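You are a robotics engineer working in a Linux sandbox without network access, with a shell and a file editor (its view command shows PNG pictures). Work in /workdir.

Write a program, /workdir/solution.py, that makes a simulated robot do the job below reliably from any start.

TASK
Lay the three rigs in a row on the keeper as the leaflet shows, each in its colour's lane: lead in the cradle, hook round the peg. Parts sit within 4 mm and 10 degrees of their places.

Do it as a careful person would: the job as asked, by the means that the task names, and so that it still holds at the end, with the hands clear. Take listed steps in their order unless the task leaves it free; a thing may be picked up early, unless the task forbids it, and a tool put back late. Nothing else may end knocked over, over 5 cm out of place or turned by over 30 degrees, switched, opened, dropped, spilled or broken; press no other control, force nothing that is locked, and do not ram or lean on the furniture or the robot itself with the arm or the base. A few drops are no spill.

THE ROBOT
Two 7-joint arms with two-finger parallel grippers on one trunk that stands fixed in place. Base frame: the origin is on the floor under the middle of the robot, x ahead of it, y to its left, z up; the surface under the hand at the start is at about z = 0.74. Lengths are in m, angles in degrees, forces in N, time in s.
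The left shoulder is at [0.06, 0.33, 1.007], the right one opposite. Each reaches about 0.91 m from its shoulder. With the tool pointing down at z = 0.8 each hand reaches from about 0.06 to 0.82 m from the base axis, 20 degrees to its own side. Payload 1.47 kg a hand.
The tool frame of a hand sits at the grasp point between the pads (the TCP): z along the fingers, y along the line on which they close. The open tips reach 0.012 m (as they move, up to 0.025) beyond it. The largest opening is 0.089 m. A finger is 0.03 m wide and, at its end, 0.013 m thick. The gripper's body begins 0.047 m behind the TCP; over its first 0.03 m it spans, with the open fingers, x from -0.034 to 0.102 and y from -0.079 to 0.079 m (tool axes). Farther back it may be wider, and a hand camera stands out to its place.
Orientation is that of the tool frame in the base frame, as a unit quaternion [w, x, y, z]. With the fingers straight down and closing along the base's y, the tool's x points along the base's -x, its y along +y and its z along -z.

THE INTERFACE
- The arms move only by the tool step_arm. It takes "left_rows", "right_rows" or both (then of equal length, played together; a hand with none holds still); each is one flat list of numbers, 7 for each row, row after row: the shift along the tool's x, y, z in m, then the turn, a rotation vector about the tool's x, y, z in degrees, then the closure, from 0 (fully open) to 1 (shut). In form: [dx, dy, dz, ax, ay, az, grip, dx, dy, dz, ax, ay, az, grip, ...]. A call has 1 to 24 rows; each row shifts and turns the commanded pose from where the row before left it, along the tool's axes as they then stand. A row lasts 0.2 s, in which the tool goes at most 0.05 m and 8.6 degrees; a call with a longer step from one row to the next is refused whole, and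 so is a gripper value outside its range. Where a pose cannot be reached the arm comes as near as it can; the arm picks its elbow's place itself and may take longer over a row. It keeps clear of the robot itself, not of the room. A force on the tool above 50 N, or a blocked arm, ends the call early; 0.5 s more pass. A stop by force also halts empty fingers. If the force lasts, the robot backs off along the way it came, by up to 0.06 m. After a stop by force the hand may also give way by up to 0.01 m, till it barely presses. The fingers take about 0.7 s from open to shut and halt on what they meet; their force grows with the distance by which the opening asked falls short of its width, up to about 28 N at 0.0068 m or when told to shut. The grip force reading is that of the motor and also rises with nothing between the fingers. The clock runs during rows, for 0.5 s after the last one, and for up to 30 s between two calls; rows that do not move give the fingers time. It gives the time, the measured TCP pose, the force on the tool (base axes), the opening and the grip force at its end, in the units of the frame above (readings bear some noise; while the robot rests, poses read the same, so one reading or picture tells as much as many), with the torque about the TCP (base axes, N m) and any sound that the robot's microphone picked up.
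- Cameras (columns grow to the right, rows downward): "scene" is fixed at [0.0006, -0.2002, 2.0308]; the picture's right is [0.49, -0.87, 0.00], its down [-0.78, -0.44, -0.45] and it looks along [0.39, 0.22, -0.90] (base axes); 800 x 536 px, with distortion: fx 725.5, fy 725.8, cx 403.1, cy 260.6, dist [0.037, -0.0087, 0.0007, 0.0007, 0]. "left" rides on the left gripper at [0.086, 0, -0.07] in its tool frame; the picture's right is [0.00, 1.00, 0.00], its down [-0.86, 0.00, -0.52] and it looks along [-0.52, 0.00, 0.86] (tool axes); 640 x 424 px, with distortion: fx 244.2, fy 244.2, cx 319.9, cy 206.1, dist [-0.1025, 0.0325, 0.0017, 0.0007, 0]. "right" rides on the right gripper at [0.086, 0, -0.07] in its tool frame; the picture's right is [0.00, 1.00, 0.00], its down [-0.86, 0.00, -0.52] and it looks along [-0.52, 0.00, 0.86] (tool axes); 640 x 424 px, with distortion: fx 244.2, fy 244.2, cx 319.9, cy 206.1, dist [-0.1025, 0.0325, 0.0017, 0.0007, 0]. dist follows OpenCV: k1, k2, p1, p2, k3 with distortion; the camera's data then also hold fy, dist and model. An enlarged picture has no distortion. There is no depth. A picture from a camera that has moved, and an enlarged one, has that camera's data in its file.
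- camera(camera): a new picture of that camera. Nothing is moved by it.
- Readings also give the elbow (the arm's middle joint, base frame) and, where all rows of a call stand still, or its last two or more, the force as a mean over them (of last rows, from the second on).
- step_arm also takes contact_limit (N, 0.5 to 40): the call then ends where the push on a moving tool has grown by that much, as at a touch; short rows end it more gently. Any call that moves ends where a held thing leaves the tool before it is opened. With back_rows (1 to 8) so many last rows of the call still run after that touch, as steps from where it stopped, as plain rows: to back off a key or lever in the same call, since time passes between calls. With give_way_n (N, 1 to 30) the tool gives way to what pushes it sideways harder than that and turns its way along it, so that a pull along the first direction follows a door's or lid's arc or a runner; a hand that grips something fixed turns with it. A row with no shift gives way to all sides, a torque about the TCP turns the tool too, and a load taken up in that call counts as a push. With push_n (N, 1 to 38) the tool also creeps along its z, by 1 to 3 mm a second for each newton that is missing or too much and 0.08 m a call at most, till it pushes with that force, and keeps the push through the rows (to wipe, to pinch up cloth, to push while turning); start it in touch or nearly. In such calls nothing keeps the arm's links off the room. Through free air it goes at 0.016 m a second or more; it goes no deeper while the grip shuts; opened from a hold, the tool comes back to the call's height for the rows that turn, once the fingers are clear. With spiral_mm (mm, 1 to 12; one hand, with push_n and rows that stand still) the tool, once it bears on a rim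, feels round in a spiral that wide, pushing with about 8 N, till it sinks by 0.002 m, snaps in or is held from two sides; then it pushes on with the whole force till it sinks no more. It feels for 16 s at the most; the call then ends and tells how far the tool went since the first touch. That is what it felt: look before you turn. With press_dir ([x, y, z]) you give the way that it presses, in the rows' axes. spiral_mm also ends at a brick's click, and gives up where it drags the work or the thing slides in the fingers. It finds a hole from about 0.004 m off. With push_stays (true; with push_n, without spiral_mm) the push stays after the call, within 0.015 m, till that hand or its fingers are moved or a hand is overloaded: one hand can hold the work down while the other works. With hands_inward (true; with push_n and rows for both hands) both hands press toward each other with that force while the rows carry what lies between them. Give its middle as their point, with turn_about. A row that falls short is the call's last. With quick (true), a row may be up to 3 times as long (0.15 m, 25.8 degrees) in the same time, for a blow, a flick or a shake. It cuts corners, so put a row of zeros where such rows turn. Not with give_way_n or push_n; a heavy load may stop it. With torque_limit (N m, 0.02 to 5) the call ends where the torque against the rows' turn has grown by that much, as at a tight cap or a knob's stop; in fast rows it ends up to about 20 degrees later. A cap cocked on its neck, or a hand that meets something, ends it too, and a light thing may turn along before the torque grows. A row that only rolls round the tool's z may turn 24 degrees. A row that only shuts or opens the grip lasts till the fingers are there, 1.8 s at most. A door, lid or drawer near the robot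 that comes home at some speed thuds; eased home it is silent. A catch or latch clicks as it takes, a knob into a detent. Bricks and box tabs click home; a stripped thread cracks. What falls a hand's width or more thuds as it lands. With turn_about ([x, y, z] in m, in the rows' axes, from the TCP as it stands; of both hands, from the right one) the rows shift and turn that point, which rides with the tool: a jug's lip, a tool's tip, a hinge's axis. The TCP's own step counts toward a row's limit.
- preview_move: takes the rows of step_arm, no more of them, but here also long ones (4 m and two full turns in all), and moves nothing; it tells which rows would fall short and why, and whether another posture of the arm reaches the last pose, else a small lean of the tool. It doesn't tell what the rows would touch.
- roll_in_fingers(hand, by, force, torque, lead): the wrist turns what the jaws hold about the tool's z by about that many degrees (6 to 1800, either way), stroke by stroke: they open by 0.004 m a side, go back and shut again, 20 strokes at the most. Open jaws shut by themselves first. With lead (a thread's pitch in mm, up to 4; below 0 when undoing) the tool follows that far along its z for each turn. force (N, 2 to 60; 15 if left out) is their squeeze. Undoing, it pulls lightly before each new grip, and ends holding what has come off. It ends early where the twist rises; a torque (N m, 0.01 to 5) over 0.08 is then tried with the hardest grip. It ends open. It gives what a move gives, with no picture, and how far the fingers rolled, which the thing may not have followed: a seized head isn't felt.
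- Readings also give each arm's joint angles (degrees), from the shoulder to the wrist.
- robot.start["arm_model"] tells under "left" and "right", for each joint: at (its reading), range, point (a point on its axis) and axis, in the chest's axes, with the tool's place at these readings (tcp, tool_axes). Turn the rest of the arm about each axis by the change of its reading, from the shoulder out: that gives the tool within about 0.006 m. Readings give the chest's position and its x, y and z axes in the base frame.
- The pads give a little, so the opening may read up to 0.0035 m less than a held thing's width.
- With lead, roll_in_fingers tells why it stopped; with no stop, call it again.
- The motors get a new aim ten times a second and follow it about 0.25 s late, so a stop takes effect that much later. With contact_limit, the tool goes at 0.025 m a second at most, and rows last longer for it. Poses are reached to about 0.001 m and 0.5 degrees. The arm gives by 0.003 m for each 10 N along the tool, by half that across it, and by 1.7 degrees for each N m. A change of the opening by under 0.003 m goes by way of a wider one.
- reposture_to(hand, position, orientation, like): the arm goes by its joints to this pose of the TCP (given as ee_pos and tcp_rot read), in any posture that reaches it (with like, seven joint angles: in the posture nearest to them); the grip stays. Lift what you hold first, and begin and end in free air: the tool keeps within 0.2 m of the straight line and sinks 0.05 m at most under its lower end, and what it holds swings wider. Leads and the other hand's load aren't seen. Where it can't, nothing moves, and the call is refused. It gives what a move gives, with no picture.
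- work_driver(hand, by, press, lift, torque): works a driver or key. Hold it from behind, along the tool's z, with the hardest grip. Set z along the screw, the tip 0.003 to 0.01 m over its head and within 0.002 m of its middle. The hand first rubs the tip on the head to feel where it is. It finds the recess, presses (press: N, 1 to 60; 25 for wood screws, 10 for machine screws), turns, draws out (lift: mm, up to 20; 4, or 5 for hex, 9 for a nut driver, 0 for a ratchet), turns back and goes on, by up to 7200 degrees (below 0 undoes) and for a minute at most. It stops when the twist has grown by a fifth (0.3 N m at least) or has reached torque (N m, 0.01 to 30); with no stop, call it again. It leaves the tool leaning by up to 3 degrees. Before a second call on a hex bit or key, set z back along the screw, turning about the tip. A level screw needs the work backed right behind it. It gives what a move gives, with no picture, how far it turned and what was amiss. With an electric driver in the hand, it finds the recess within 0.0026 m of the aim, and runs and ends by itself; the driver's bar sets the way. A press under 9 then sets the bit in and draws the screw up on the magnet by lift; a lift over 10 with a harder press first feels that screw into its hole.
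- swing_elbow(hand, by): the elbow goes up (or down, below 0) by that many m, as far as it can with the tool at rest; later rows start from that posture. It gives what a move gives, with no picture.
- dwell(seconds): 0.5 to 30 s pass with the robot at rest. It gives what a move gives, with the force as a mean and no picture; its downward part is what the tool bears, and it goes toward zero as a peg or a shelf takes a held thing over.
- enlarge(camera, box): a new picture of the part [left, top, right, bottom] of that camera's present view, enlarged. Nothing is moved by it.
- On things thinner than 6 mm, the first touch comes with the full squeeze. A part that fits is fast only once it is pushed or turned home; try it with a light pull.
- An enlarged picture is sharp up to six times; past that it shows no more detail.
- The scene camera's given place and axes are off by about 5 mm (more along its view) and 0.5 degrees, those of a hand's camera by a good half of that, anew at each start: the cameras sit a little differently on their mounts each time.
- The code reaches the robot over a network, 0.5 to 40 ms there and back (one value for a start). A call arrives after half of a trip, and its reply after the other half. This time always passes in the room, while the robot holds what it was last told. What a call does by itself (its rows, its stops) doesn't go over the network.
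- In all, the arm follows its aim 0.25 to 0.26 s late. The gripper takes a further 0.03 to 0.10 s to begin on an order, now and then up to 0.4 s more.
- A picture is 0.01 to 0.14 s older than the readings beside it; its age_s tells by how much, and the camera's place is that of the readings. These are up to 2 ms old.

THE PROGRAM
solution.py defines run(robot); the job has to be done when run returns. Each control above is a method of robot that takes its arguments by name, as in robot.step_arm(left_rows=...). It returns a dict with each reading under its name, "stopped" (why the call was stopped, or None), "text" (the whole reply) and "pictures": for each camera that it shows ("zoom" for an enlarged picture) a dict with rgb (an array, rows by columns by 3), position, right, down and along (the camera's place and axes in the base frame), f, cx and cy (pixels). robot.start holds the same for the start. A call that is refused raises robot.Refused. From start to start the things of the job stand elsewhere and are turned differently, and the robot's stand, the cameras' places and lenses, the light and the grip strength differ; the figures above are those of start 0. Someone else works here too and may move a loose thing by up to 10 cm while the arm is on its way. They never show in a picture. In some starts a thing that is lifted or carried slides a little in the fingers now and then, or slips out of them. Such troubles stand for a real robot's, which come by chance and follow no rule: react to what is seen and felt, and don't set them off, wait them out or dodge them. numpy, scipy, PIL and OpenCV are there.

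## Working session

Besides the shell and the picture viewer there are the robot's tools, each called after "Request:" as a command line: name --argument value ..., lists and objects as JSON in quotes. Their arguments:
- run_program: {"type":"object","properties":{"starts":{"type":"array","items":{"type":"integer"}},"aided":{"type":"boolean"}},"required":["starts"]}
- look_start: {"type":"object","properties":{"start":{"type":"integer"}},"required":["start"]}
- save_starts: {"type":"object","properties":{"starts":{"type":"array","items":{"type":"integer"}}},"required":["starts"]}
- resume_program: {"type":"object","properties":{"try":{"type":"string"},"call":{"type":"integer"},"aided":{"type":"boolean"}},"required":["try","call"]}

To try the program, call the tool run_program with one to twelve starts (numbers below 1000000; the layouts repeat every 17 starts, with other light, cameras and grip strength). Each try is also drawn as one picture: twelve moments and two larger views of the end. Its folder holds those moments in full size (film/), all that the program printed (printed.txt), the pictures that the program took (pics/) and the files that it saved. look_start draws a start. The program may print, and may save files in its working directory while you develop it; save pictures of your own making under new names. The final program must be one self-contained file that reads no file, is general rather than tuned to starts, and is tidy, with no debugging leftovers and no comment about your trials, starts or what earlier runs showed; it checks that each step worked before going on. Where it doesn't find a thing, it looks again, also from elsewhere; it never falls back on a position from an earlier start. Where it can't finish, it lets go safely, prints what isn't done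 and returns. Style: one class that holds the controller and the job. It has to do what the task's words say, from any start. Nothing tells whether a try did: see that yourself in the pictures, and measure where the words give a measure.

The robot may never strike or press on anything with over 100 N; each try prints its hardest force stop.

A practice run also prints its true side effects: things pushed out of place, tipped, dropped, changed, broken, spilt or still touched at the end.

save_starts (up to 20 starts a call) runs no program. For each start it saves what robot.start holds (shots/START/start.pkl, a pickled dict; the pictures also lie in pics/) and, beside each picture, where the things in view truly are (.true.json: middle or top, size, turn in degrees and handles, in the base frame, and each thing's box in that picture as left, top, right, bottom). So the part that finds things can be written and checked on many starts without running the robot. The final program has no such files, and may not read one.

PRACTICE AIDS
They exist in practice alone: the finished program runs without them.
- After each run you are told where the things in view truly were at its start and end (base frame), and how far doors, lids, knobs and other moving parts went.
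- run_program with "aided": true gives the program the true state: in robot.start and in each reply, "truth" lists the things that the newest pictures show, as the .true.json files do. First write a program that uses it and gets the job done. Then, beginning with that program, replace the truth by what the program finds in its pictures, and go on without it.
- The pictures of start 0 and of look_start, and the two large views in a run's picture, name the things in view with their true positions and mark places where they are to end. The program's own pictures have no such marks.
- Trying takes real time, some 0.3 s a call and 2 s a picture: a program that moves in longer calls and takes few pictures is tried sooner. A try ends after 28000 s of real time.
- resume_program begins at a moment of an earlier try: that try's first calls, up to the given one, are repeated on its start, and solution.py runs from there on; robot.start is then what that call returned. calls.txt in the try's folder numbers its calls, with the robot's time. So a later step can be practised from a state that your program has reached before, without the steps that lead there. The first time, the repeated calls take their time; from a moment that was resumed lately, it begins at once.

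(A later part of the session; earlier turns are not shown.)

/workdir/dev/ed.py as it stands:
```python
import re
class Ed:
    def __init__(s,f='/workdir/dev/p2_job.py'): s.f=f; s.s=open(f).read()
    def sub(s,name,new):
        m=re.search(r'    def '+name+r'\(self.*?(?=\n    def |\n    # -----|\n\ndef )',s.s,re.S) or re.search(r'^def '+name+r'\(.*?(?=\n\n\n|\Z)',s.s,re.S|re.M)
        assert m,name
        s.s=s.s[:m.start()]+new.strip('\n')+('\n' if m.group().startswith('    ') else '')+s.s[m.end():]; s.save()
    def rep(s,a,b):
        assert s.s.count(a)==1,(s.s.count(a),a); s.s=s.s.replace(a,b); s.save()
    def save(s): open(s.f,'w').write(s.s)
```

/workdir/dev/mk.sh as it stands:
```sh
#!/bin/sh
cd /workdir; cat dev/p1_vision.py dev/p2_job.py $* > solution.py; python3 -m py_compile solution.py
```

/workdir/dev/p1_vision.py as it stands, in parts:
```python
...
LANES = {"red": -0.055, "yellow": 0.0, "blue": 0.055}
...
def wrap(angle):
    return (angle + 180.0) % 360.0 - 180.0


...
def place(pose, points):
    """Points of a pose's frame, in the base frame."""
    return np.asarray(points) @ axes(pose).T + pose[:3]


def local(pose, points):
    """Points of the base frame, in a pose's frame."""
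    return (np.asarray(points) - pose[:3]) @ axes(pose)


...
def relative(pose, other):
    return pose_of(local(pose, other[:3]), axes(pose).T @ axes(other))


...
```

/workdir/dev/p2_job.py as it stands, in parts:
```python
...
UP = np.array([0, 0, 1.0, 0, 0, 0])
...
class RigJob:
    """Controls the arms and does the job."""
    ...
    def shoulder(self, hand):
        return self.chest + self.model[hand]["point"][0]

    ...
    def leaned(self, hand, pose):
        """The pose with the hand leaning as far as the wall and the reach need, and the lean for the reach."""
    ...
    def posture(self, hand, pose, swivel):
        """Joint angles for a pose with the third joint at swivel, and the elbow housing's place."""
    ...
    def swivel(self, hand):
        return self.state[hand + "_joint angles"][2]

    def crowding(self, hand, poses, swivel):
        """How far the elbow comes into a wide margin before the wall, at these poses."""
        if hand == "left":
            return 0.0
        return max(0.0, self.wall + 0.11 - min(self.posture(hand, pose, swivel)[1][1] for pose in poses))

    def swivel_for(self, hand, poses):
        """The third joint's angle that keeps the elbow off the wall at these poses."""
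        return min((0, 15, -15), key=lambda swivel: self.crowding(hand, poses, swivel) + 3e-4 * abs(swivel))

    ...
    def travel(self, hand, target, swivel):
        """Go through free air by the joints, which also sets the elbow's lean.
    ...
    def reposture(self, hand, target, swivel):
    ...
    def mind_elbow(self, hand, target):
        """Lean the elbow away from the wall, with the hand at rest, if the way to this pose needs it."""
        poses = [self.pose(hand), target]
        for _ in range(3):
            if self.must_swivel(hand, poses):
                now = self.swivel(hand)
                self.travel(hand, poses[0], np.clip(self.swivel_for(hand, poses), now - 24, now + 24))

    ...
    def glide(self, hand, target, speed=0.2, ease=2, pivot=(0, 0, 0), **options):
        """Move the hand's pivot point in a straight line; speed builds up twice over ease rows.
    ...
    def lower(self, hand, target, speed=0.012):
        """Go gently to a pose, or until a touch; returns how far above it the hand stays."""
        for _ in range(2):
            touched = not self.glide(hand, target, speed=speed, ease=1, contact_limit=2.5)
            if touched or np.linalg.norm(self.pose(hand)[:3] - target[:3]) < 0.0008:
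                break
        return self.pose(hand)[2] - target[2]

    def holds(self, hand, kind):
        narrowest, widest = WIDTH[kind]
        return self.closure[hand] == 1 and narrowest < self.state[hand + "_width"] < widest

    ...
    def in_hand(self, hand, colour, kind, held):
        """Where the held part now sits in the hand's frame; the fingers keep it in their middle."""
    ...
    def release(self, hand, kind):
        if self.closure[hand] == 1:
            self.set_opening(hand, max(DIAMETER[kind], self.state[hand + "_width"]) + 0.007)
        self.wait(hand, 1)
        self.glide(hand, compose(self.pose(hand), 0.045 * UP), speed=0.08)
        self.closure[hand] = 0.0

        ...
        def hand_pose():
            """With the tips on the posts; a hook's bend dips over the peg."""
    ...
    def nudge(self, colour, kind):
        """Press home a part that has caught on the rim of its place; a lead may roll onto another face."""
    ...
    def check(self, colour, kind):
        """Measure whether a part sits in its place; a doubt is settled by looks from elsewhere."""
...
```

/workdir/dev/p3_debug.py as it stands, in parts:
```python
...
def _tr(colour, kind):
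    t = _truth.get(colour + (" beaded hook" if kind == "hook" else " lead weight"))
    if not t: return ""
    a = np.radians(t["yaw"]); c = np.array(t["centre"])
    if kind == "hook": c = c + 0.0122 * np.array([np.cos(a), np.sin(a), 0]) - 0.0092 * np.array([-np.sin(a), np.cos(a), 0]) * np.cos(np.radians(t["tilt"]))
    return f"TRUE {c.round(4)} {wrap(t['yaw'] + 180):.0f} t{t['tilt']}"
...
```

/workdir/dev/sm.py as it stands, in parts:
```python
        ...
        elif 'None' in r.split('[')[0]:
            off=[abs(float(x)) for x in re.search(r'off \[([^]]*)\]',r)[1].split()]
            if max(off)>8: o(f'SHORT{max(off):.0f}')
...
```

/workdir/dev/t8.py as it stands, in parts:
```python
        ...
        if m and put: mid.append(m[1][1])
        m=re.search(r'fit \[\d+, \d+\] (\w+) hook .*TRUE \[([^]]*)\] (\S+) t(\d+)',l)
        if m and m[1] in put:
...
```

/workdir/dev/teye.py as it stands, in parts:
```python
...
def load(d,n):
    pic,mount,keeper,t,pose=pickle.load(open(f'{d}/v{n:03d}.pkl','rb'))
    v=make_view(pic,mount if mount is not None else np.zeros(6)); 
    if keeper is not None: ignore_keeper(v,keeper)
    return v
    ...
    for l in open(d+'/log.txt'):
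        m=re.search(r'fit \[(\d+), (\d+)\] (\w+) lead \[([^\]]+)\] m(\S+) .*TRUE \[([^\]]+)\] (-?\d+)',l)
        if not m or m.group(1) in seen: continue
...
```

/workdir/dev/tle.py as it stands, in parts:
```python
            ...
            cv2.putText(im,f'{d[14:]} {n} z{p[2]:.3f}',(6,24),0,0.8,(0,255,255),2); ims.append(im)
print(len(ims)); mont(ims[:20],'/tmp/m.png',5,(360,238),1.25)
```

```bash
cd /workdir; grep -H "blocked" runs/0[23]*_start*/log.txt | awk -F'/' '$2>"020"' | cut -c6-210; echo; for r in 027 028 030 031 032 033 034; do echo $r $(cat runs/${r}_start*/log.txt | grep -o "cr 0\.[0-9]*" | awk '$2>=0.065{b[int($2*200)/200]++}END{for(k in b)print k":"b[k]}' | sort); done; grep -H "cr 0\.0[789]" runs/03[24]_start*/log.txt | grep -v " -2[56]\.[0-9] " | cut -c6-200 | head -40
```

```text
021_start3/log.txt: 738.7    travel right the arm was blocked; t [0.5174 -0.3619 0.9933 114.1 -10.4 -4.6] off [-90.   11.6 109.3] F [-0.2, -0.3, 0.5] w 0.0888 J3 5.3 cr 0.054
022_start10/log.txt: 454.4    follow right the arm was blocked (f [0.6745 -0.4116 1.0433 92.5 0.3 -1.9] off [ 4.2 20.7 45.5] F [-0.8, 0.1, -1.8] w 0.014 J3 -12.2 cr 0.059
022_start6/log.txt: 348.3    follow right the arm was blocked (f [0.3598 -0.2681 0.8797 90.3 1.0 0.5] off [11.6 -7.6  4.8] F [0.1, 0.0, -0.6] w 0.0135 J3 -5.7 cr 0.082
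022_start8/log.txt: 478.8    follow right the arm was blocked (f [0.6234 -0.4121 1.0437 92.1 0.0 -1.3] off [ 3.4 21.7 48. ] F [0.4, -0.3, -1.2] w 0.0136 J3 -16.3 cr 0.051
022_start8/log.txt: 481.8    follow right the arm was blocked; t [0.6230 -0.4132 0.8887 91.8 0.0 -1.0] off [-0.3 -1.1 94.7] F [0.3, 0.2, 0.1] w 0.0136 J3 -14.5 cr 0.050
022_start8/log.txt: 529.6    follow right the arm was blocked; t [0.6351 -0.3973 0.7855 120.0 -3.0 -5.7] off [ 8.7  8.5 17.3] F [-0.3, 0.2, -0.1] w 0.0271 J3 -9.5 cr 0.057
022_start8/log.txt: 560.2    follow right the arm was blocked; t [0.6343 -0.4004 0.7936 119.1 -2.5 -3.8] off [ 7.7  5.8 26. ] F [0.6, -0.3, 0.3] w 0.0328 J3 -10.1 cr 0.056
022_start8/log.txt: 592.6    follow right the arm was blocked; t [0.6353 -0.3973 0.7901 119.0 -3.2 -5.2] off [ 8.4  9.7 24. ] F [0.0, -1.1, -0.4] w 0.0271 J3 -9.8 cr 0.056
022_start8/log.txt: 623.1    follow right the arm was blocked; t [0.6351 -0.4011 0.7903 119.3 -2.6 -4.4] off [ 8.1  5.6 23.5] F [0.5, 0.4, 1.0] w 0.0329 J3 -11.1 cr 0.054
022_start8/log.txt: 653.7    follow right the arm was blocked; t [0.6367 -0.3939 0.7876 119.5 -3.7 -6.6] off [ 9.8 12.7 20.7] F [0.2, 0.1, -0.1] w 0.0274 J3 -8.8 cr 0.059
022_start8/log.txt: 682.7    follow right the arm was blocked; t [0.6346 -0.3997 0.7912 118.3 -3.3 -4.4] off [ 7.9  6.7 23.8] F [0.2, 0.1, 0.0] w 0.0325 J3 -11.4 cr 0.054
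022_start8/log.txt: 714.3    follow right the arm was blocked; t [0.6351 -0.4011 0.7942 118.6 -2.5 -4.1] off [ 8.2  5.4 27. ] F [-0.4, -0.3, 0.7] w 0.0264 J3 -10.6 cr 0.055
022_start8/log.txt: 744.6    follow right the arm was blocked; t [0.6338 -0.3966 0.7875 118.7 -3.4 -5.9] off [ 6.9 10.3 21.3] F [0.0, -0.3, -0.5] w 0.0326 J3 -9.9 cr 0.056
022_start8/log.txt: 772.8    follow right the arm was blocked; t [0.6340 -0.4013 0.7923 118.6 -2.4 -4.0] off [ 7.1  5.5 25.6] F [-0.8, -0.1, -0.7] w 0.0273 J3 -10.6 cr 0.055
022_start8/log.txt: 801.4    follow right the arm was blocked; t [0.6345 -0.3950 0.7879 119.0 -3.5 -6.1] off [ 8.  11.2 20.3] F [-0.3, 0.4, 0.9] w 0.0327 J3 -8.6 cr 0.059
022_start8/log.txt: 830.7    follow right the arm was blocked; t [0.6349 -0.3968 0.7874 118.8 -3.1 -6.2] off [ 8.2  9.8 20.2] F [-0.6, -0.5, 0.4] w 0.0271 J3 -9.4 cr 0.057
022_start8/log.txt: 862.0    follow right the arm was blocked; t [0.6355 -0.4014 0.7941 118.4 -2.2 -4.2] off [ 8.8  5.2 27.2] F [-0.3, -0.9, 1.0] w 0.0329 J3 -10.2 cr 0.055
022_start8/log.txt: 890.8    follow right the arm was blocked; t [0.6357 -0.4005 0.7919 118.4 -2.6 -4.1] off [ 8.9  6.2 25.2] F [-0.5, 0.8, 0.5] w 0.0271 J3 -10.2 cr 0.055
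022_start8/log.txt: 922.1    follow right the arm was blocked; t [0.6347 -0.3996 0.7900 118.5 -2.6 -4.6] off [ 7.8  7.5 23.9] F [0.3, 0.2, 0.2] w 0.0326 J3 -9.9 cr 0.056
022_start8/log.txt: 952.3    follow right the arm was blocked; t [0.6361 -0.4015 0.7926 118.4 -2.6 -4.1] off [ 8.4  6.6 28.6] F [-0.9, -0.6, 0.4] w 0.027 J3 -11.0 cr 0.054
022_start8/log.txt: 983.3    follow right the arm was blocked; t [0.6357 -0.3962 0.7849 119.3 -3.4 -5.3] off [ 8.8 10.6 18.2] F [0.3, 0.6, 0.2] w 0.0326 J3 -9.2 cr 0.058
022_start8/log.txt:1012.6    follow right the arm was blocked; t [0.6352 -0.4012 0.7944 118.9 -2.4 -3.8] off [ 8.3  5.6 27.7] F [0.0, -0.6, -0.5] w 0.0268 J3 -10.5 cr 0.055
022_start8/log.txt:1041.2    follow right the arm was blocked; t [0.6336 -0.4010 0.7928 118.8 -2.5 -4.7] off [ 7.2  5.1 25. ] F [0.4, 0.3, -0.4] w 0.0332 J3 -10.8 cr 0.055
022_start8/log.txt:1072.5    follow right the arm was blocked; t [0.6353 -0.3994 0.7899 118.4 -3.0 -5.2] off [ 8.   8.  24.7] F [0.6, -0.7, 0.5] w 0.0271 J3 -10.9 cr 0.054
022_start8/log.txt:1103.1    follow right the arm was blocked; t [0.6351 -0.4003 0.7905 118.4 -2.6 -4.2] off [ 8.1  6.7 24.8] F [-0.2, 0.8, 0.1] w 0.0327 J3 -10.0 cr 0.056
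022_start8/log.txt:1130.8    follow right the arm was blocked; t [0.6351 -0.4000 0.7933 118.0 -2.8 -4.2] off [ 8.7  6.6 26.2] F [-1.0, 1.0, 0.2] w 0.0264 J3 -10.6 cr 0.055
022_start8/log.txt:1161.7    follow right the arm was blocked; t [0.6326 -0.3970 0.7862 118.6 -3.6 -5.3] off [ 5.6 10.  20. ] F [-0.9, 0.1, 0.0] w 0.0327 J3 -10.3 cr 0.056
022_start8/log.txt:1190.8    follow right the arm was blocked; t [0.6344 -0.4008 0.7920 118.7 -2.6 -4.1] off [ 8.1  5.3 23.8] F [0.0, 0.8, -0.2] w 0.0262 J3 -10.6 cr 0.055
022_start8/log.txt:1218.6    follow right the arm was blocked; t [0.6332 -0.3953 0.7846 119.1 -3.9 -6.4] off [ 6.4 11.3 17.5] F [-0.3, 0.2, -0.5] w 0.0328 J3 -10.1 cr 0.056
025_start21/log.txt: 560.8    travel right the arm was blocked; t [0.4399 -0.3665 0.9949 109.2 -10.5 -3.1] off [-74.7  -1.1 110.9] F [1.0, 0.2, 1.2] w 0.0888 J3 -3.0 cr 0.045
025_start21/log.txt: 582.8    travel right the arm was blocked; t [0.4336 -0.3584 1.0290 120.8 -11.8 -6.8] off [-114.7    7.   145. ] F [0.2, -0.1, 0.0] w 0.0888 J3 0.4 cr 0.037
027_start38/log.txt: 413.9    follow right the arm was blocked (f [0.3651 -0.2446 0.8274 80.0 4.8 -22.2] off [  0.3  -0.2 -56.6] F [-0.5, 0.1, 0.5] w 0.0888 J3 0.8 cr 0.081
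034_start108/log.txt: 550.0    follow right the arm was blocked (f [0.3562 -0.2666 0.9689 89.9 -25.9 -0.2] off [  1.3 -19.7   2.6] F [0.2, 0.0, -0.1] w 0.0889 J3 -13.0 cr 0.077

027 0.065:38 0.075:5 0.07:17 0.08:3
028 0.065:2
030 0.065:9 0.075:1 0.07:2
031 0.065:1 0.075:1
032 0.065:23 0.075:9 0.07:13
033 0.065:7 0.075:6 0.07:8
034 0.065:19 0.075:12 0.07:10 0.085:4 0.08:4
032_start49/log.txt:1031.5   follow right None [0.4267 -0.3609 0.8844 90.3 0.0 -0.2] off [-0.7  0.6  0.4] F [-0.3, -0.6, 0.4] w 0.0882 J3 -14.8 cr 0.072
032_start50/log.txt: 220.1   reposture right None [0.2817 -0.1841 0.9910 90.0 -7.1 -0.2] off [-0.2  0.5  0.3] F [0.1, 0.3, -0.1] w 0.0885 J3 -1.0 cr 0.077
032_start55/log.txt: 422.5   reposture right None [0.2827 -0.1345 0.9910 89.7 -7.6 2.1] off [0.1 0.6 0.4] F [0.2, -0.2, -0.2] w 0.0886 J3 13.6 cr 0.071
032_start55/log.txt: 481.7    follow right None [0.4437 -0.3142 0.9265 89.7 -0.2 0.0] off [-0.3  0.9  0.3] F [0.4, 0.6, -0.4] w 0.0135 J3 -13.3 cr 0.070
032_start55/log.txt: 512.6    follow right None [0.5081 -0.3971 0.8080 149.3 0.0 0.0] off [-1.6  0.5  0.2] F [0.3, 0.6, 0.3] w 0.0887 J3 11.6 cr 0.072
032_start55/log.txt: 697.7    follow right None [0.4437 -0.3144 0.9271 89.7 -0.0 -0.3] off [-0.3  0.6  0.3] F [-0.3, -0.6, -0.2] w 0.0142 J3 -17.0 cr 0.076
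032_start55/log.txt: 727.5    follow right None [0.5093 -0.3996 0.8072 149.6 0.1 0.4] off [-0.4 -2.  -0.6] F [-0.2, -0.2, 0.0] w 0.0884 J3 11.7 cr 0.073
032_start55/log.txt: 840.3   follow right None [0.2694 -0.2028 0.8842 89.4 -0.3 0.2] off [-0.7  0.5  0.2] F [0.1, -0.2, -0.2] w 0.0886 J3 14.0 cr 0.076
032_start57/log.txt: 136.7   follow right None [0.2989 -0.3669 0.8028 90.0 0.3 -0.3] off [-0.3  2.   0.3] F [-0.7, -0.4, -1.7] w 0.0186 J3 -15.6 cr 0.072
032_start57/log.txt: 215.0   reposture right None [0.2804 -0.1345 0.9907 89.9 -7.4 1.5] off [-0.2  0.2  0.1] F [0.2, 0.5, 0.0] w 0.0889 J3 13.2 cr 0.076
032_start57/log.txt: 297.5    follow right None [0.5121 -0.3960 0.8074 150.2 -0.1 -0.1] off [ 0.1  0.1 -0.1] F [-0.2, -0.5, -0.4] w 0.0883 J3 11.6 cr 0.074
032_start57/log.txt: 702.4   follow right None [0.2682 -0.2057 0.8851 90.4 0.2 0.0] off [-0.1  1.2  1.1] F [-0.5, 0.4, -0.3] w 0.0884 J3 14.5 cr 0.077
032_start58/log.txt: 489.3    follow right None [0.4179 -0.3634 0.8838 89.8 -0.4 0.1] off [ 0.6 -0.5 -0.2] F [-0.4, -0.9, 0.3] w 0.089 J3 -15.3 cr 0.072
032_start58/log.txt: 544.6   reposture right None [0.4255 -0.2495 0.9390 90.3 -3.8 0.2] off [ 0.6 -0.2  0.3] F [-0.6, -0.3, -0.8] w 0.0883 J3 -8.1 cr 0.071
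032_start59/log.txt: 205.0   follow right None [0.3919 -0.2989 1.0982 90.0 -15.0 0.2] off [-0.3 -0.6  0.4] F [0.2, -0.6, -0.4] w 0.0885 J3 -10.4 cr 0.070
032_start59/log.txt: 882.4   reposture right None [0.4151 -0.2498 0.9379 90.0 -3.7 -0.5] off [-0.1  0.2  0.3] F [0.0, 0.2, 0.2] w 0.0886 J3 -9.3 cr 0.075
032_start62/log.txt: 241.4   reposture right None [0.2797 -0.1885 0.9922 89.8 -7.2 -0.4] off [-0.1  0.1  0.6] F [-0.3, 0.3, 0.0] w 0.0884 J3 -1.2 cr 0.076
032_start64/log.txt: 225.8     follow right None [0.4187 -0.3620 0.8840 90.2 -0.1 -0.1] off [-0.1  0.2  0. ] F [1.0, 0.0, 0.9] w 0.0889 J3 -14.4 cr 0.072
032_start64/log.txt: 309.5   follow right None [0.4182 -0.3611 0.8851 90.3 0.2 0.2] off [-0.6  1.   1.1] F [0.4, -0.3, 0.6] w 0.0883 J3 -13.3 cr 0.070
032_start64/log.txt: 311.3   reposture right None [0.4244 -0.2490 0.9383 90.1 -3.5 0.1] off [-0.1 -1.   0.1] F [0.3, -0.1, 0.3] w 0.0883 J3 -9.8 cr 0.076
032_start64/log.txt: 864.4   follow right None [0.4178 -0.3616 0.8850 90.3 0.1 -0.2] off [-0.   0.5  1. ] F [0.4, 0.4, 0.3] w 0.0885 J3 -12.9 cr 0.070
032_start68/log.txt: 293.6   reposture right None [0.4225 -0.2521 0.9371 89.7 -3.5 -0.1] off [ 0.  -0.8 -0.6] F [1.3, 0.2, 0.0] w 0.0883 J3 -10.5 cr 0.075
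034_start100/log.txt:1040.9    follow right None [0.6214 -0.1703 0.7618 -175.1 -0.2 6.7] off [ 0.8  1.7 -0.9] F [-0.4, 0.5, 0.0] w 0.0228 J3 47.7 cr 0.070
034_start100/log.txt:1043.2    follow right None [0.6206 -0.1757 0.7452 -175.2 -0.2 7.2] off [-0.5 -1.4  2.4] F [-0.3, 0.4, 0.3] w 0.0228 J3 46.3 cr 0.071
034_start100/log.txt:1044.2    follow right None [0.6211 -0.1745 0.7425 -175.2 0.2 6.8] off [ 0.1 -0.2 -0.4] F [0.6, -0.2, -0.3] w 0.0228 J3 46.2 cr 0.072
034_start101/log.txt: 245.5   reposture right None [0.2820 -0.1873 0.9912 90.1 -7.3 0.2] off [0.3 0.1 0.2] F [0.9, 0.5, -0.2] w 0.0886 J3 -0.9 cr 0.073
034_start102/log.txt: 300.1   reposture right None [0.4259 -0.2506 0.9374 89.6 -3.4 0.2] off [ 0.3 -0.7 -0.4] F [-0.4, 0.0, -0.2] w 0.089 J3 -9.7 cr 0.072
034_start105/log.txt: 955.5   reposture right None [0.4156 -0.2521 0.9374 89.8 -2.9 -0.3] off [ 0.1 -0.3  0.5] F [-0.3, 0.7, -0.3] w 0.0885 J3 -9.7 cr 0.076
034_start106/log.txt: 419.1   follow right None [0.2967 -0.3696 0.8003 90.0 0.1 -0.1] off [-0.5 -0.8 -0.6] F [-0.4, -0.4, 0.3] w 0.0185 J3 -17.1 cr 0.074
034_start106/log.txt: 479.6    follow right None [0.2672 -0.2052 0.8835 89.7 -0.2 -0.2] off [-0.8  0.8 -0.5] F [-0.3, -0.4, 0.4] w 0.0886 J3 15.9 cr 0.074
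034_start106/log.txt: 490.4   reposture right None [0.2809 -0.1317 0.9914 89.8 -7.4 2.0] off [0.2 0.8 0.6] F [-0.3, -0.7, 0.5] w 0.0886 J3 13.8 cr 0.075
034_start106/log.txt: 548.9    follow right None [0.4426 -0.3140 0.9259 90.0 -0.2 -0.2] off [-0.5  0.1 -0.3] F [-0.9, -0.7, 0.3] w 0.0132 J3 -14.0 cr 0.075
034_start106/log.txt: 580.9    follow right None [0.5094 -0.3943 0.8077 149.7 0.1 -0.0] off [-0.   0.5 -0.1] F [0.0, 0.0, -0.1] w 0.0884 J3 11.2 cr 0.074
034_start106/log.txt:1390.6   follow right None [0.2689 -0.2044 0.8836 89.6 -0.2 0.0] off [ 0.4  0.5 -0.4] F [0.4, 0.4, 0.0] w 0.0884 J3 14.0 cr 0.080
034_start107/log.txt: 205.7   reposture right None [0.2802 -0.1855 0.9919 90.1 -7.3 -0.3] off [0.1 0.3 0.5] F [0.4, 0.4, 0.2] w 0.0887 J3 -0.7 cr 0.075
034_start108/log.txt: 138.5   follow right None [0.2989 -0.3671 0.8000 89.7 -0.2 0.0] off [ 0.1  1.6 -0.5] F [-1.2, 0.3, -1.4] w 0.0186 J3 -18.4 cr 0.077
034_start108/log.txt: 219.9   reposture right None [0.2828 -0.1348 0.9920 90.0 -7.5 1.1] off [0.3 0.  0.1] F [-0.2, 0.0, 0.2] w 0.0885 J3 12.8 cr 0.077
034_start108/log.txt: 305.9    follow right None [0.5116 -0.3972 0.8074 149.7 -0.1 0.0] off [ 0.5 -0.3  0. ] F [-0.2, 0.2, 0.7] w 0.0883 J3 12.2 cr 0.074
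034_start108/log.txt: 792.5   follow right None [0.2705 -0.2054 0.8849 89.8 0.2 -0.0] off [0.8 0.4 0.9] F [-1.1, 0.5, -0.8] w 0.0888 J3 14.1 cr 0.076
034_start109/log.txt: 202.2   reposture right None [0.4237 -0.2538 0.9356 90.1 -3.7 -0.0] off [-0.1 -1.1 -1.1] F [0.2, 0.4, -0.2] w 0.0885 J3 -9.1 cr 0.070
```

```bash
cd /workdir; ls shots | head -30 | tr '\n' ' '; cat > /tmp/cr.py <<'EOF'
import sys,pickle,numpy as np,types
sys.path.insert(0,'/workdir')
import importlib.util
src=open('/workdir/dev/p1_vision.py').read()+open('/workdir/dev/p2_job.py').read()
G={}; exec(src,G)
st=pickle.load(open('/workdir/shots/6/start.pkl','rb'))
job=G['RigJob'](types.SimpleNamespace(start=st)); job.wall=-0.49; job.leaflet=1
print(job.shoulder('right'))
P=[[0.4267,-0.3609,0.8844,90,0,0],[0.2817,-0.1841,0.9910,90,-7,0],[0.2827,-0.1345,0.991,90,-7.6,2],[0.5081,-0.3971,0.808,149,0,0],[0.2694,-0.2028,0.8842,90,0,0],[0.27,-0.2028,0.82,90,0,0],[0.2989,-0.3669,0.8028,90,0,0],[0.2989,-0.399,0.765,90,0,0],[0.4437,-0.3144,0.927,90,0,0],[0.4255,-0.2495,0.939,90,-4,0],[0.353,-0.277,0.969,90,-26,0],[0.353,-0.246,0.969,90,-26,0],[0.353,-0.256,0.867,90,-3,0],[0.353,-0.256,1.08,90,-15,0],[0.35,-0.176,0.77,90,0,0],[0.5,-0.176,0.77,90,0,0],[0.5,-0.399,0.77,90,0,0],[0.66,-0.37,0.75,90,0,0],[0.51,-0.37,1.05,90,0,0],[0.35,-0.265,0.89,90,0,0]]
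S=(-45,-30,-15,0,15,30,45,60)
print(' '*45,*['%5d'%s for s in S])
for p in P:
    p=job.leaned('right',np.array(p,float))[0]
    print('%-45s'%np.round(p,2).tolist(),*['%5.0f'%(1000*(job.wall+0.11-job.posture('right',p,s)[1][1])) for s in S])
EOF
python3 /tmp/cr.py
```

```text
0 1 10 11 12 13 14 15 16 2 3 4 5 6 7 8 9 [ 0.0601 -0.3301  1.007 ]
                                                -45   -30   -15     0    15    30    45    60
[0.43, -0.36, 0.88, 90.0, 0.0, 0.0]             124    93    69    47    26     0   -36  -101
[0.28, -0.18, 0.99, 90.0, -7.0, 0.0]            193   220   176   121    51   -52  -239    -4
[0.28, -0.13, 0.99, 90.0, -7.6, 2.0]            192   189   156   115    66    -7  -213   -34
[0.51, -0.4, 0.81, 149.0, 0.0, 0.0]              21    39    52    63    74    87   103   131
[0.27, -0.2, 0.88, 90.0, 0.0, 0.0]              238   206   167   123    73    10   -87  -251
[0.27, -0.2, 0.82, 90.0, 0.0, 0.0]              209   173   138   103    66    22   -36  -129
[0.3, -0.37, 0.8, 90.0, 0.0, 0.0]               151   107    68    31    -9   -54  -112  -202
[0.3, -0.4, 0.76, 90.0, 0.0, 0.0]               106    77    53    29     4   -24   -61  -116
[0.44, -0.31, 0.93, 90.0, 0.0, 0.0]             129    97    73    51    29     3   -35  -112
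[0.43, -0.25, 0.94, 90.0, -4.0, 0.0]            146   110    82    56    30    -2   -49  -160
[0.35, -0.28, 0.97, 90.0, -26.0, -0.0]          205   136    78    25   -31   -99  -212  -240
[0.35, -0.25, 0.97, 90.0, -26.0, -0.0]          217   151    93    39   -19   -91  -215  -285
[0.35, -0.26, 0.87, 90.0, -3.0, 0.0]            186   142   104    68    29   -16   -80  -205
[0.35, -0.26, 1.08, 90.0, -15.0, 0.0]           234   181   114    52   -17  -113  -233  -170
[0.35, -0.18, 0.77, 90.0, 0.0, 0.0]              60    48    38    30    21    11    -2   -22
[0.5, -0.18, 0.77, 90.0, 0.0, 0.0]              -73   -41   -18     2    22    43    71   110
[0.5, -0.4, 0.77, 90.0, 0.0, 0.0]                 3    30    50    66    83   101   125   163
[0.66, -0.37, 0.75, 90.0, 0.0, 0.0]             -63   -14    28    65    99   131   161   182
[0.51, -0.37, 1.05, 90.0, 0.0, 0.0]              79    67    59    52    45    36    24    -0
[0.35, -0.26, 0.89, 90.0, 0.0, 0.0]             202   154   112    71    28   -24   -98  -297
```

```bash
cd /workdir; python3 - <<'EOF'
import pickle,cv2,numpy as np,sys
sys.path.insert(0,'dev')
ims=[]
for r,n in (('034_start105',121),('034_start105',122),('034_start105',123),('034_start105',132),('034_start105',133),('034_start108',55)):
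    im=pickle.load(open(f'runs/{r}/v{n:03d}.pkl','rb'))[0]['rgb'][...,::-1].copy()
    h,w=im.shape[:2]; print(w,h)
    im=im[:, w//2-int(h*0.42):w//2+int(h*0.42)]
    im=cv2.resize(im,(500,595),interpolation=cv2.INTER_CUBIC); cv2.putText(im,f'{r[-3:]} {n}',(6,24),0,0.8,(0,255,255),2); ims.append(im)
cv2.imwrite('/tmp/m.png',np.vstack([np.hstack(ims[:3]),np.hstack(ims[3:])]))
EOF
```

```text
640 422
640 422
640 422
640 422
640 422
640 422
```

View /tmp/m.png

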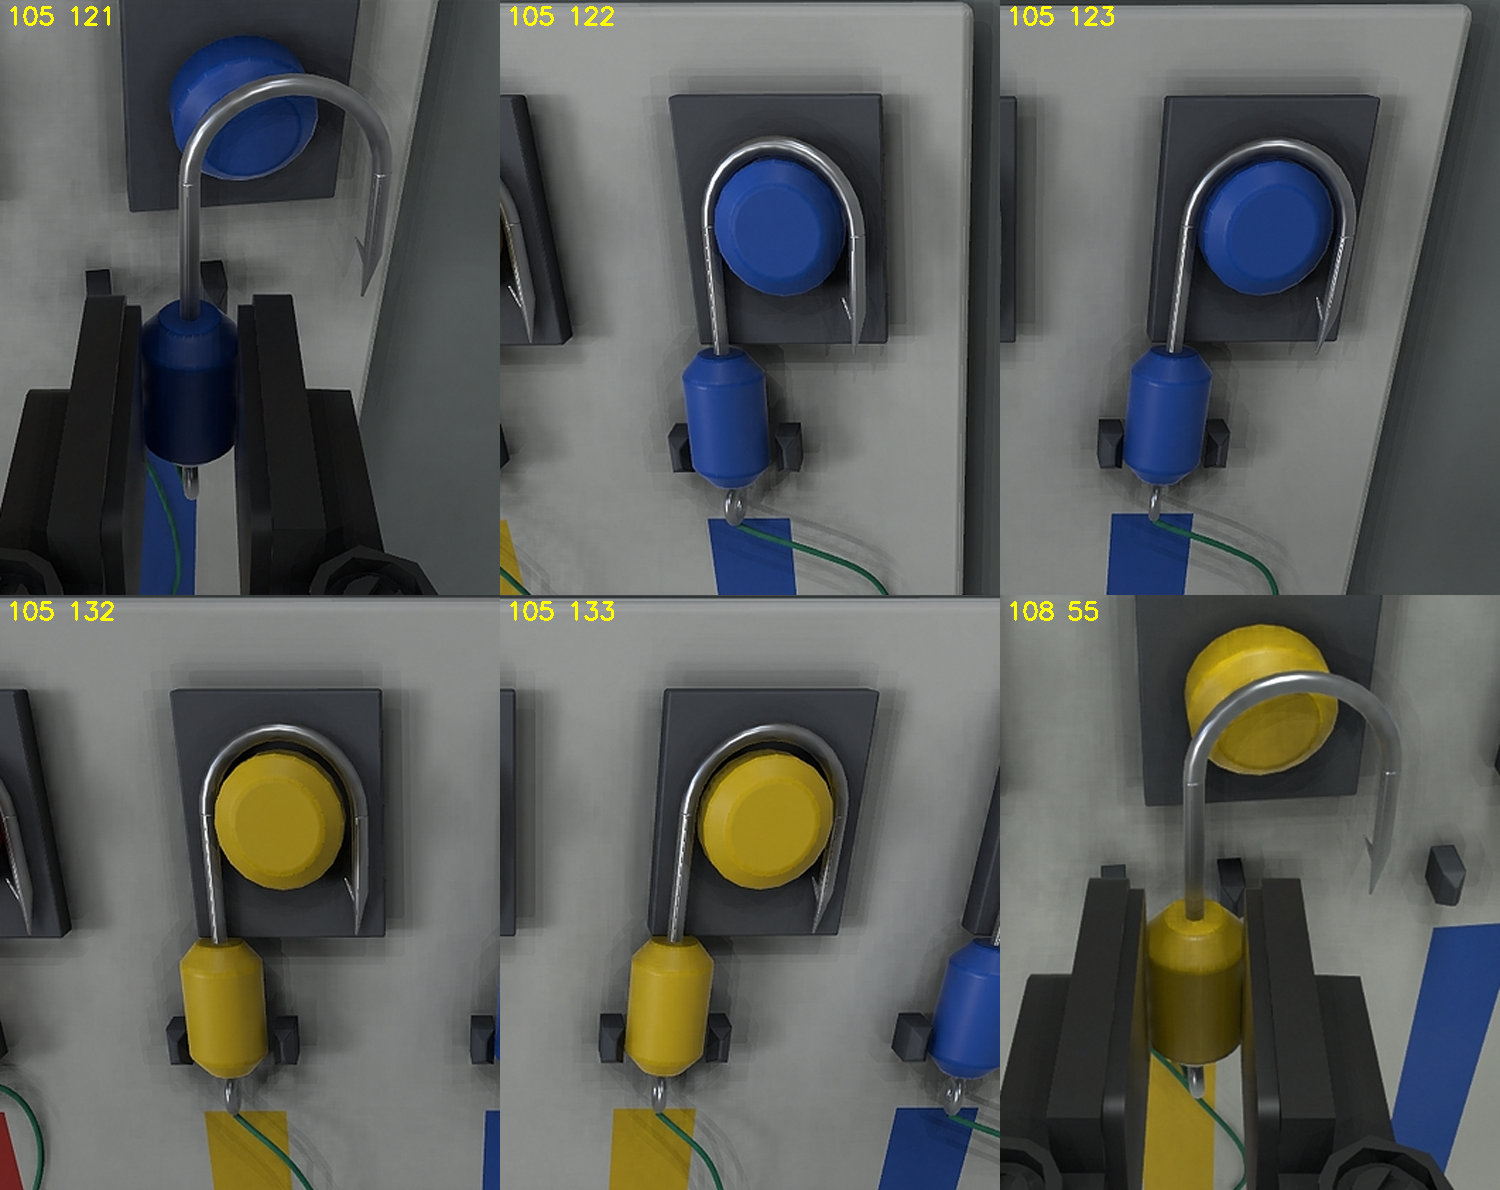

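```bash
cd /workdir; cat > /tmp/st5.py <<'EOF'
import re,glob,collections,numpy as np,pickle,sys
sys.path.insert(0,'/workdir/dev')
from p1_vision import *
rows=[]
for f in sorted(glob.glob('/workdir/runs/0[23]*_start*/log.txt')):
    run=f.split('/')[-2]
    if int(run[:3])<25: continue
    L=open(f).read().split('\n')
    kc=re.search(r'keeper .* \[([-\d., ]+)\]$','\n'.join(l for l in L if ' keeper ' in l),re.M)
    if not kc: continue
    kc=np.array(eval(kc[1]))
    for i,l in enumerate(L):
        m=re.match(r' *([\d.]+) +set_in (\w+) hook ',l)
        if not m: continue
        fit=None;seat=None;chk=False;touch=None
        for k in range(i+1,min(i+20,len(L))):
            x=L[k]
            if ' check ' in x: chk=True
            if not chk and ' fit ' in x: fit=x
            if not chk and 'force' in x:
                touch=np.array([float(a) for a in re.search(r'\[([^]]*)\] off',x)[1].split()]); off=float(re.search(r'off \[([^]]*)\]',x)[1].split()[-1])
            if chk and ' fit ' in x and 'TRUE' in x:
                seat=int(x.split(' t')[-1]); fin=np.array([float(a) for a in re.search(r'TRUE \[([^]]*)\]',x)[1].split()]); break
        if not fit or seat is None or touch is None: continue
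        n=int(re.search(r'fit \[(\d+)',fit)[1]); p=np.array([float(a) for a in re.search(r'hook \[([^]]*)\]',fit)[1].split()])
        try: pic,mount,keeper,truth,hand=pickle.load(open(f.replace('log.txt',f'v{n:03d}.pkl'),'rb'))
        except Exception as e: continue
        t={t['name']:t for t in truth}.get(m[2]+' beaded hook')
        if not t: continue
        a=np.radians(t['yaw']+180); c=np.array(t['centre'])
        bend=c+0.0197*np.array([np.cos(a),np.sin(a),-0.1])-0.0028*np.array([-np.sin(a),np.cos(a),0])
        meas=place(p,[0.032,-0.012,0])
        at=place(touch,local(hand,bend))
        peg=kc+[-0.0073+LANES[m[2]]+0.0115,0.136,0]
        rows.append((run,m[1],*((at-peg)[:2]*1000),(at[2]-0.752)*1000,*((meas-bend)*1000),off,seat,(fin[1]-kc[1])*1000,int(run[:3])>=34))
A=np.array([r[2:] for r in rows],float)
np.set_printoptions(precision=2,suppress=True)
print(len(A),'dx dy z | meas-true xyz | touch tilt finaly'); print(A.mean(0),A.std(0))
for lo,hi in((-1,1.5),(1.5,3),(3,5),(5,7),(7,20)):
    s=(A[:,6]>=lo)&(A[:,6]<hi); print(lo,hi,s.sum(),A[s].mean(0),A[s].std(0)[:3])
print('new',A[A[:,-1]>0].mean(0),A[A[:,-1]>0].std(0))
for r in rows:
    if r[9]>1: print(r[0],r[1],*['%6.1f'%x for x in r[2:]])
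import matplotlib
EOF
python3 /tmp/st5.py 2>&1 | grep -v "Traceback\|File\|import mat\|Module"
```

```text
148 dx dy z | meas-true xyz | touch tilt finaly
[  1.44   0.4   10.37  -0.19  -0.52  -1.35   3.48   0.59 103.69   0.24] [0.93 1.03 2.21 0.82 1.15 1.66 2.79 2.7  0.47 0.42]
-1 1.5 46 [  1.14   0.8    9.1   -0.26  -0.84  -1.9    0.85   0.22 103.68   0.22] [0.66 0.96 1.35]
1.5 3 40 [  1.08   0.4    8.93  -0.29  -0.67  -1.39   2.22   0.   103.81   0.2 ] [0.69 0.95 0.98]
3 5 19 [  1.09   0.46  10.29  -0.15  -0.25  -0.99   3.88   1.21 103.66   0.11] [0.77 0.88 1.52]
5 7 21 [  2.07   0.27  12.41   0.09  -0.26  -1.08   5.89   0.33 103.39   0.29] [0.97 0.97 1.11]
7 20 22 [  2.41  -0.39  13.78  -0.2   -0.05  -0.72   8.59   2.18 103.8    0.41] [0.91 1.03 1.21]
new [  1.86   0.36  11.13   0.25  -0.61  -1.17   4.19   1.   103.6    1.  ] [1.05 1.14 2.52 0.84 1.   1.43 3.41 3.98 0.45 0.  ]
025_start22 386.8    2.2    1.3   13.2   -1.1   -0.7   -1.6    7.6   15.0  104.6    0.0
025_start22 739.9    1.1   -0.0   10.3   -0.6   -0.4   -2.4    1.3    6.0  104.0    0.0
027_start29 668.7    2.0   -1.0    8.3   -0.2    0.5   -1.0    1.4    3.0  102.8    0.0
027_start29 926.9    2.5   -0.4   12.9   -0.4   -1.2   -5.6    5.5    4.0  102.6    0.0
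027_start32 1393.8    1.7    0.2   10.7    0.5   -1.1    0.7    3.3    9.0  104.6    0.0
033_start58 718.7   -0.4    0.4   12.5    1.2    0.1   -0.5    4.9   13.0  103.5    0.0
034_start101 716.8    1.6    0.0   10.5    1.0   -0.2    1.0    5.3    2.0  102.6    1.0
034_start105 1204.2    2.0   -2.1   15.2   -0.4    0.8    2.5   10.1   12.0  103.0    1.0
034_start108 478.8    3.3   -0.5   15.4    0.6    0.5   -0.2    8.8   21.0  103.5    1.0
```

```bash
cd /workdir; python3 - <<'EOF'
s=open('/tmp/st5.py').read()
s=s[:s.index("        rows.append(")]+'''        h=relative(hand,p); pr=np.array([float(a) for a in re.search(r'hook \\[([^]]*)\\]',l)[1].split()])
        B=[0.032,-0.012,0]
        est=[place(h,B),place(h*[1,0,1,1,1,1],B),place(h*[1,0,1,0,1,1],B),place(pr,B)]
        tr=local(hand,bend)
        rows.append((*[(e-tr)[1]*1000 for e in est],*[(e-tr)[0]*1000 for e in est],wrap(t['yaw']+180-hand[3]),h[3],h[0]*1000-pr[0]*1000,h[2]*1000-pr[2]*1000,h[4]-pr[4],h[5]-pr[5]))
A=np.array(rows); np.set_printoptions(precision=2,suppress=True,linewidth=200)
print('lateral err: fit, zero y, zero y+yaw, prior | along err: same | true yaw, fit yaw | dx dz dpitch droll'); print(A.mean(0)); print(A.std(0)); print(np.median(A,0)); print(np.percentile(A,[0,5,25,75,95,100],axis=0))
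'''
exec(s)
EOF
```

```text
lateral err: fit, zero y, zero y+yaw, prior | along err: same | true yaw, fit yaw | dx dz dpitch droll
[ 0.32  0.94  0.36  0.35 -0.36 -0.36 -0.56 -0.46 -0.16  1.02 -0.1  -1.6  -1.2  -0.22]
[0.81 0.73 0.36 0.35 1.02 1.02 0.94 1.16 0.34 1.07 1.23 2.13 2.62 4.39]
[ 0.35  0.94  0.34  0.32 -0.29 -0.29 -0.49 -0.29 -0.17  1.06 -0.15 -1.26 -1.4   0.24]
[[ -1.74  -0.99  -0.38  -0.33  -3.36  -3.36  -3.19  -9.12  -1.01  -2.15  -3.5  -13.94  -9.64 -16.57]
 [ -0.95  -0.37  -0.2   -0.19  -1.99  -1.99  -1.98  -2.08  -0.67  -0.8   -1.65  -5.49  -4.63  -7.01]
 [ -0.32   0.44   0.09   0.06  -1.16  -1.16  -1.26  -0.93  -0.39   0.38  -0.79  -2.08  -2.92  -2.39]
 [  0.95   1.43   0.63   0.61   0.34   0.34   0.09   0.26   0.12   1.76   0.37  -0.38   0.07   2.29]
 [  1.49   2.14   1.02   0.95   1.19   1.19   0.98   0.92   0.36   2.63   1.45   0.51   3.74   6.03]
 [  2.1    2.42   1.16   1.08   2.3    2.3    1.95   1.24   0.62   3.8    9.03   1.55   7.41  14.92]]
```

```bash
cd /workdir; python3 - <<'EOF'
s=open('/tmp/st5.py').read()
s=s[:s.index("        rows.append(")]+'''        h=relative(hand,p); pr=np.array([float(a) for a in re.search(r'hook \\[([^]]*)\\]',l)[1].split()])
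        B=[0.032,-0.012,0]
        tr=local(hand,bend)
        rows.append(((place(h*[1,0,1,0,1,1],B)-tr)[0]*1000,(place(pr,B)-tr)[0]*1000,(h[2]-pr[2])*1000,h[4]-pr[4],h[5]-pr[5]))
A=np.array(rows); np.set_printoptions(precision=2,suppress=True,linewidth=200)
ok=np.abs(A[:,0]-A[:,1])<2.5
print(ok.sum(),len(A)); print(A[~ok])
for w in (0,.3,.5,.7,1):
    e=A[ok,0]*w+A[ok,1]*(1-w); print(w,e.mean(),e.std(),np.percentile(e,[0,5,95,100]))
print(np.corrcoef(A[ok].T))
'''
exec(s)
EOF
```

```text
144 148
[[ -0.45  -9.12  -0.39  -3.15 -16.57]
 [ -3.19   0.49 -12.73  -7.71  -0.7 ]
 [ -2.42   0.43  -4.33   1.73  -3.97]
 [  0.12  -3.4   -1.27  -3.24  -3.62]]
0 -0.38962538372283795 0.8907634171934377 [-2.94 -2.01  0.92  1.24]
0.3 -0.4323844656703004 0.8002044491810482 [-2.66 -1.81  0.83  1.36]
0.5 -0.4608905203019422 0.7857960641976206 [-2.47 -1.73  0.83  1.53]
0.7 -0.48939657493358385 0.8111799716263859 [-2.28 -1.74  0.84  1.7 ]
1 -0.5321556568810464 0.9152452841215458 [-2.68 -1.86  1.02  1.95]
[[ 1.    0.51  0.31 -0.19 -0.1 ]
 [ 0.51  1.   -0.1  -0.04 -0.1 ]
 [ 0.31 -0.1   1.    0.53 -0.11]
 [-0.19 -0.04  0.53  1.   -0.26]
 [-0.1  -0.1  -0.11 -0.26  1.  ]]
```

```bash
cd /workdir; cp dev/p2_job.py dev/p2_c11a.py; cp dev/p1_vision.py dev/p1_c11a.py; cat > /tmp/e4.py <<'EOF'
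import sys; sys.path.insert(0,'/workdir/dev')
from ed import Ed
e=Ed()
e.rep('''the fingers keep it in their middle."""''','''the fingers keep it straight and in their middle."""''')
e.rep('''                return relative(self.pose(hand), fit.pose) * [1, 0, 1, 1, 1, 1]
''','''                return np.where([1, 0, 1, 0, 1, 1], relative(self.pose(hand), fit.pose), held)
''')
e.rep('''        if self.holds("right", kind):
            held = self.in_hand("right", colour, kind, held)
            self.glide("right", hand_pose() + 0.014 * UP, speed=0.05)
            self.lower("right", hand_pose() - 0.001 * UP, speed=0.008)
        self.release("right", kind)
        self.nudges = 0
        if self.check(colour, kind) and kind == "lead" and abs(self.at[colour][kind][5]) > 5:
            return self.nudge(colour, kind)
''','''        caught, self.nudges = True, 0
        if self.holds("right", kind):
            held = self.in_hand("right", colour, kind, held)
            self.glide("right", hand_pose() + 0.014 * UP, speed=0.05)
            caught = self.lower("right", hand_pose() - 0.001 * UP, speed=0.008) > 0.003
        self.release("right", kind)
        if self.check(colour, kind) and (caught or kind == "lead" and abs(self.at[colour][kind][5]) > 5):
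            return self.nudge(colour, kind)
''')
e.rep('''0.15, (0, 0.03, 0.34), 90, -26)):''','''0.12, (0, 0.11, 0.21), 90, -3)):''')
e.rep('''        return min((0, 15, -15), key=lambda swivel: self.crowding(hand, poses, swivel) + 3e-4 * abs(swivel))''',
'''        return min((0, 15, -15, 30), key=lambda swivel: self.crowding(hand, poses, swivel) + 3e-5 * swivel ** 2)''')
e.rep('''self.swivel_for(hand, poses)) + 0.01)''','''self.swivel_for(hand, poses)) + 0.005)''')
e.rep('''        path = np.linspace(np.r_[start, self.swivel(hand)], np.r_[end, swivel], legs + 1)
        return all(self.reposture(hand, each[:6], each[6]) for each in path[1:])
''','''        return (all(self.reposture(hand, pose, self.next_swivel(hand, [pose]))
                    for pose in np.linspace(start, end, legs + 1)[1:-1]) and self.reposture(hand, end, swivel))
''')
e.rep('''    def must_swivel(''','''    def next_swivel(self, hand, poses):
        """The same, as far as one move may change it without bulging much."""
        return np.clip(self.swivel_for(hand, poses), self.swivel(hand) - 24, self.swivel(hand) + 24)

    def must_swivel(''')
e.rep('''                now = self.swivel(hand)
                self.travel(hand, poses[0], np.clip(self.swivel_for(hand, poses), now - 24, now + 24))
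''','''                self.travel(hand, poses[0], self.next_swivel(hand, poses))
''')
e.rep('''            self.glide(hand, out)
''','''            self.mind_elbow(hand, out)
            self.glide(hand, out)
''')
EOF
python3 /tmp/e4.py; grep -n "def travel" -A 14 dev/p2_job.py
cat > dev/p10_hook.py <<'EOF'

# harness: set hooks in a little off, to see whether the nudge presses them home
MOST_TOPPLES = 0
_ih = RigJob.in_hand
def _ih2(self, hand, colour, kind, held):
    r = _ih(self, hand, colour, kind, held)
    return r + {"red": [0.0018, 0, 0, 0, 0, 0], "yellow": [0.0012, 0.0012, 0, 0, 0, 0], "blue": [0.0012, -0.0012, 0, 0, 0, 0]}[colour] if kind == "hook" else r
RigJob.in_hand = _ih2
EOF
dev/mk.sh dev/p3_debug.py dev/p10_hook.py
```

```text
164:    def travel(self, hand, target, swivel):
165-        """Go through free air by the joints, which also sets the elbow's lean.
166-
167-        Such a way bulges, so it is taken in short legs near the wall.
168-        """
169-        start, end = self.unwound(hand, self.pose(hand), 180), self.unwound(hand, self.leaned(hand, target)[0])
170-        by_wall = min(place(pose, WRIST)[1] for pose in (start, end)) < self.wall + 0.2
171-        legs = 1 + by_wall * int(np.linalg.norm(end[:3] - start[:3]) / 0.14)
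172-        return (all(self.reposture(hand, pose, self.next_swivel(hand, [pose]))
173-                    for pose in np.linspace(start, end, legs + 1)[1:-1]) and self.reposture(hand, end, swivel))
174-
175-    def reposture(self, hand, target, swivel):
176-        target = self.unwound(hand, self.leaned(hand, target)[0])
177-        joints, _ = self.posture(hand, target, swivel)
178-        x, y, z, w = Rotation.from_matrix(axes(target) @ FLIP).as_quat().tolist()
```

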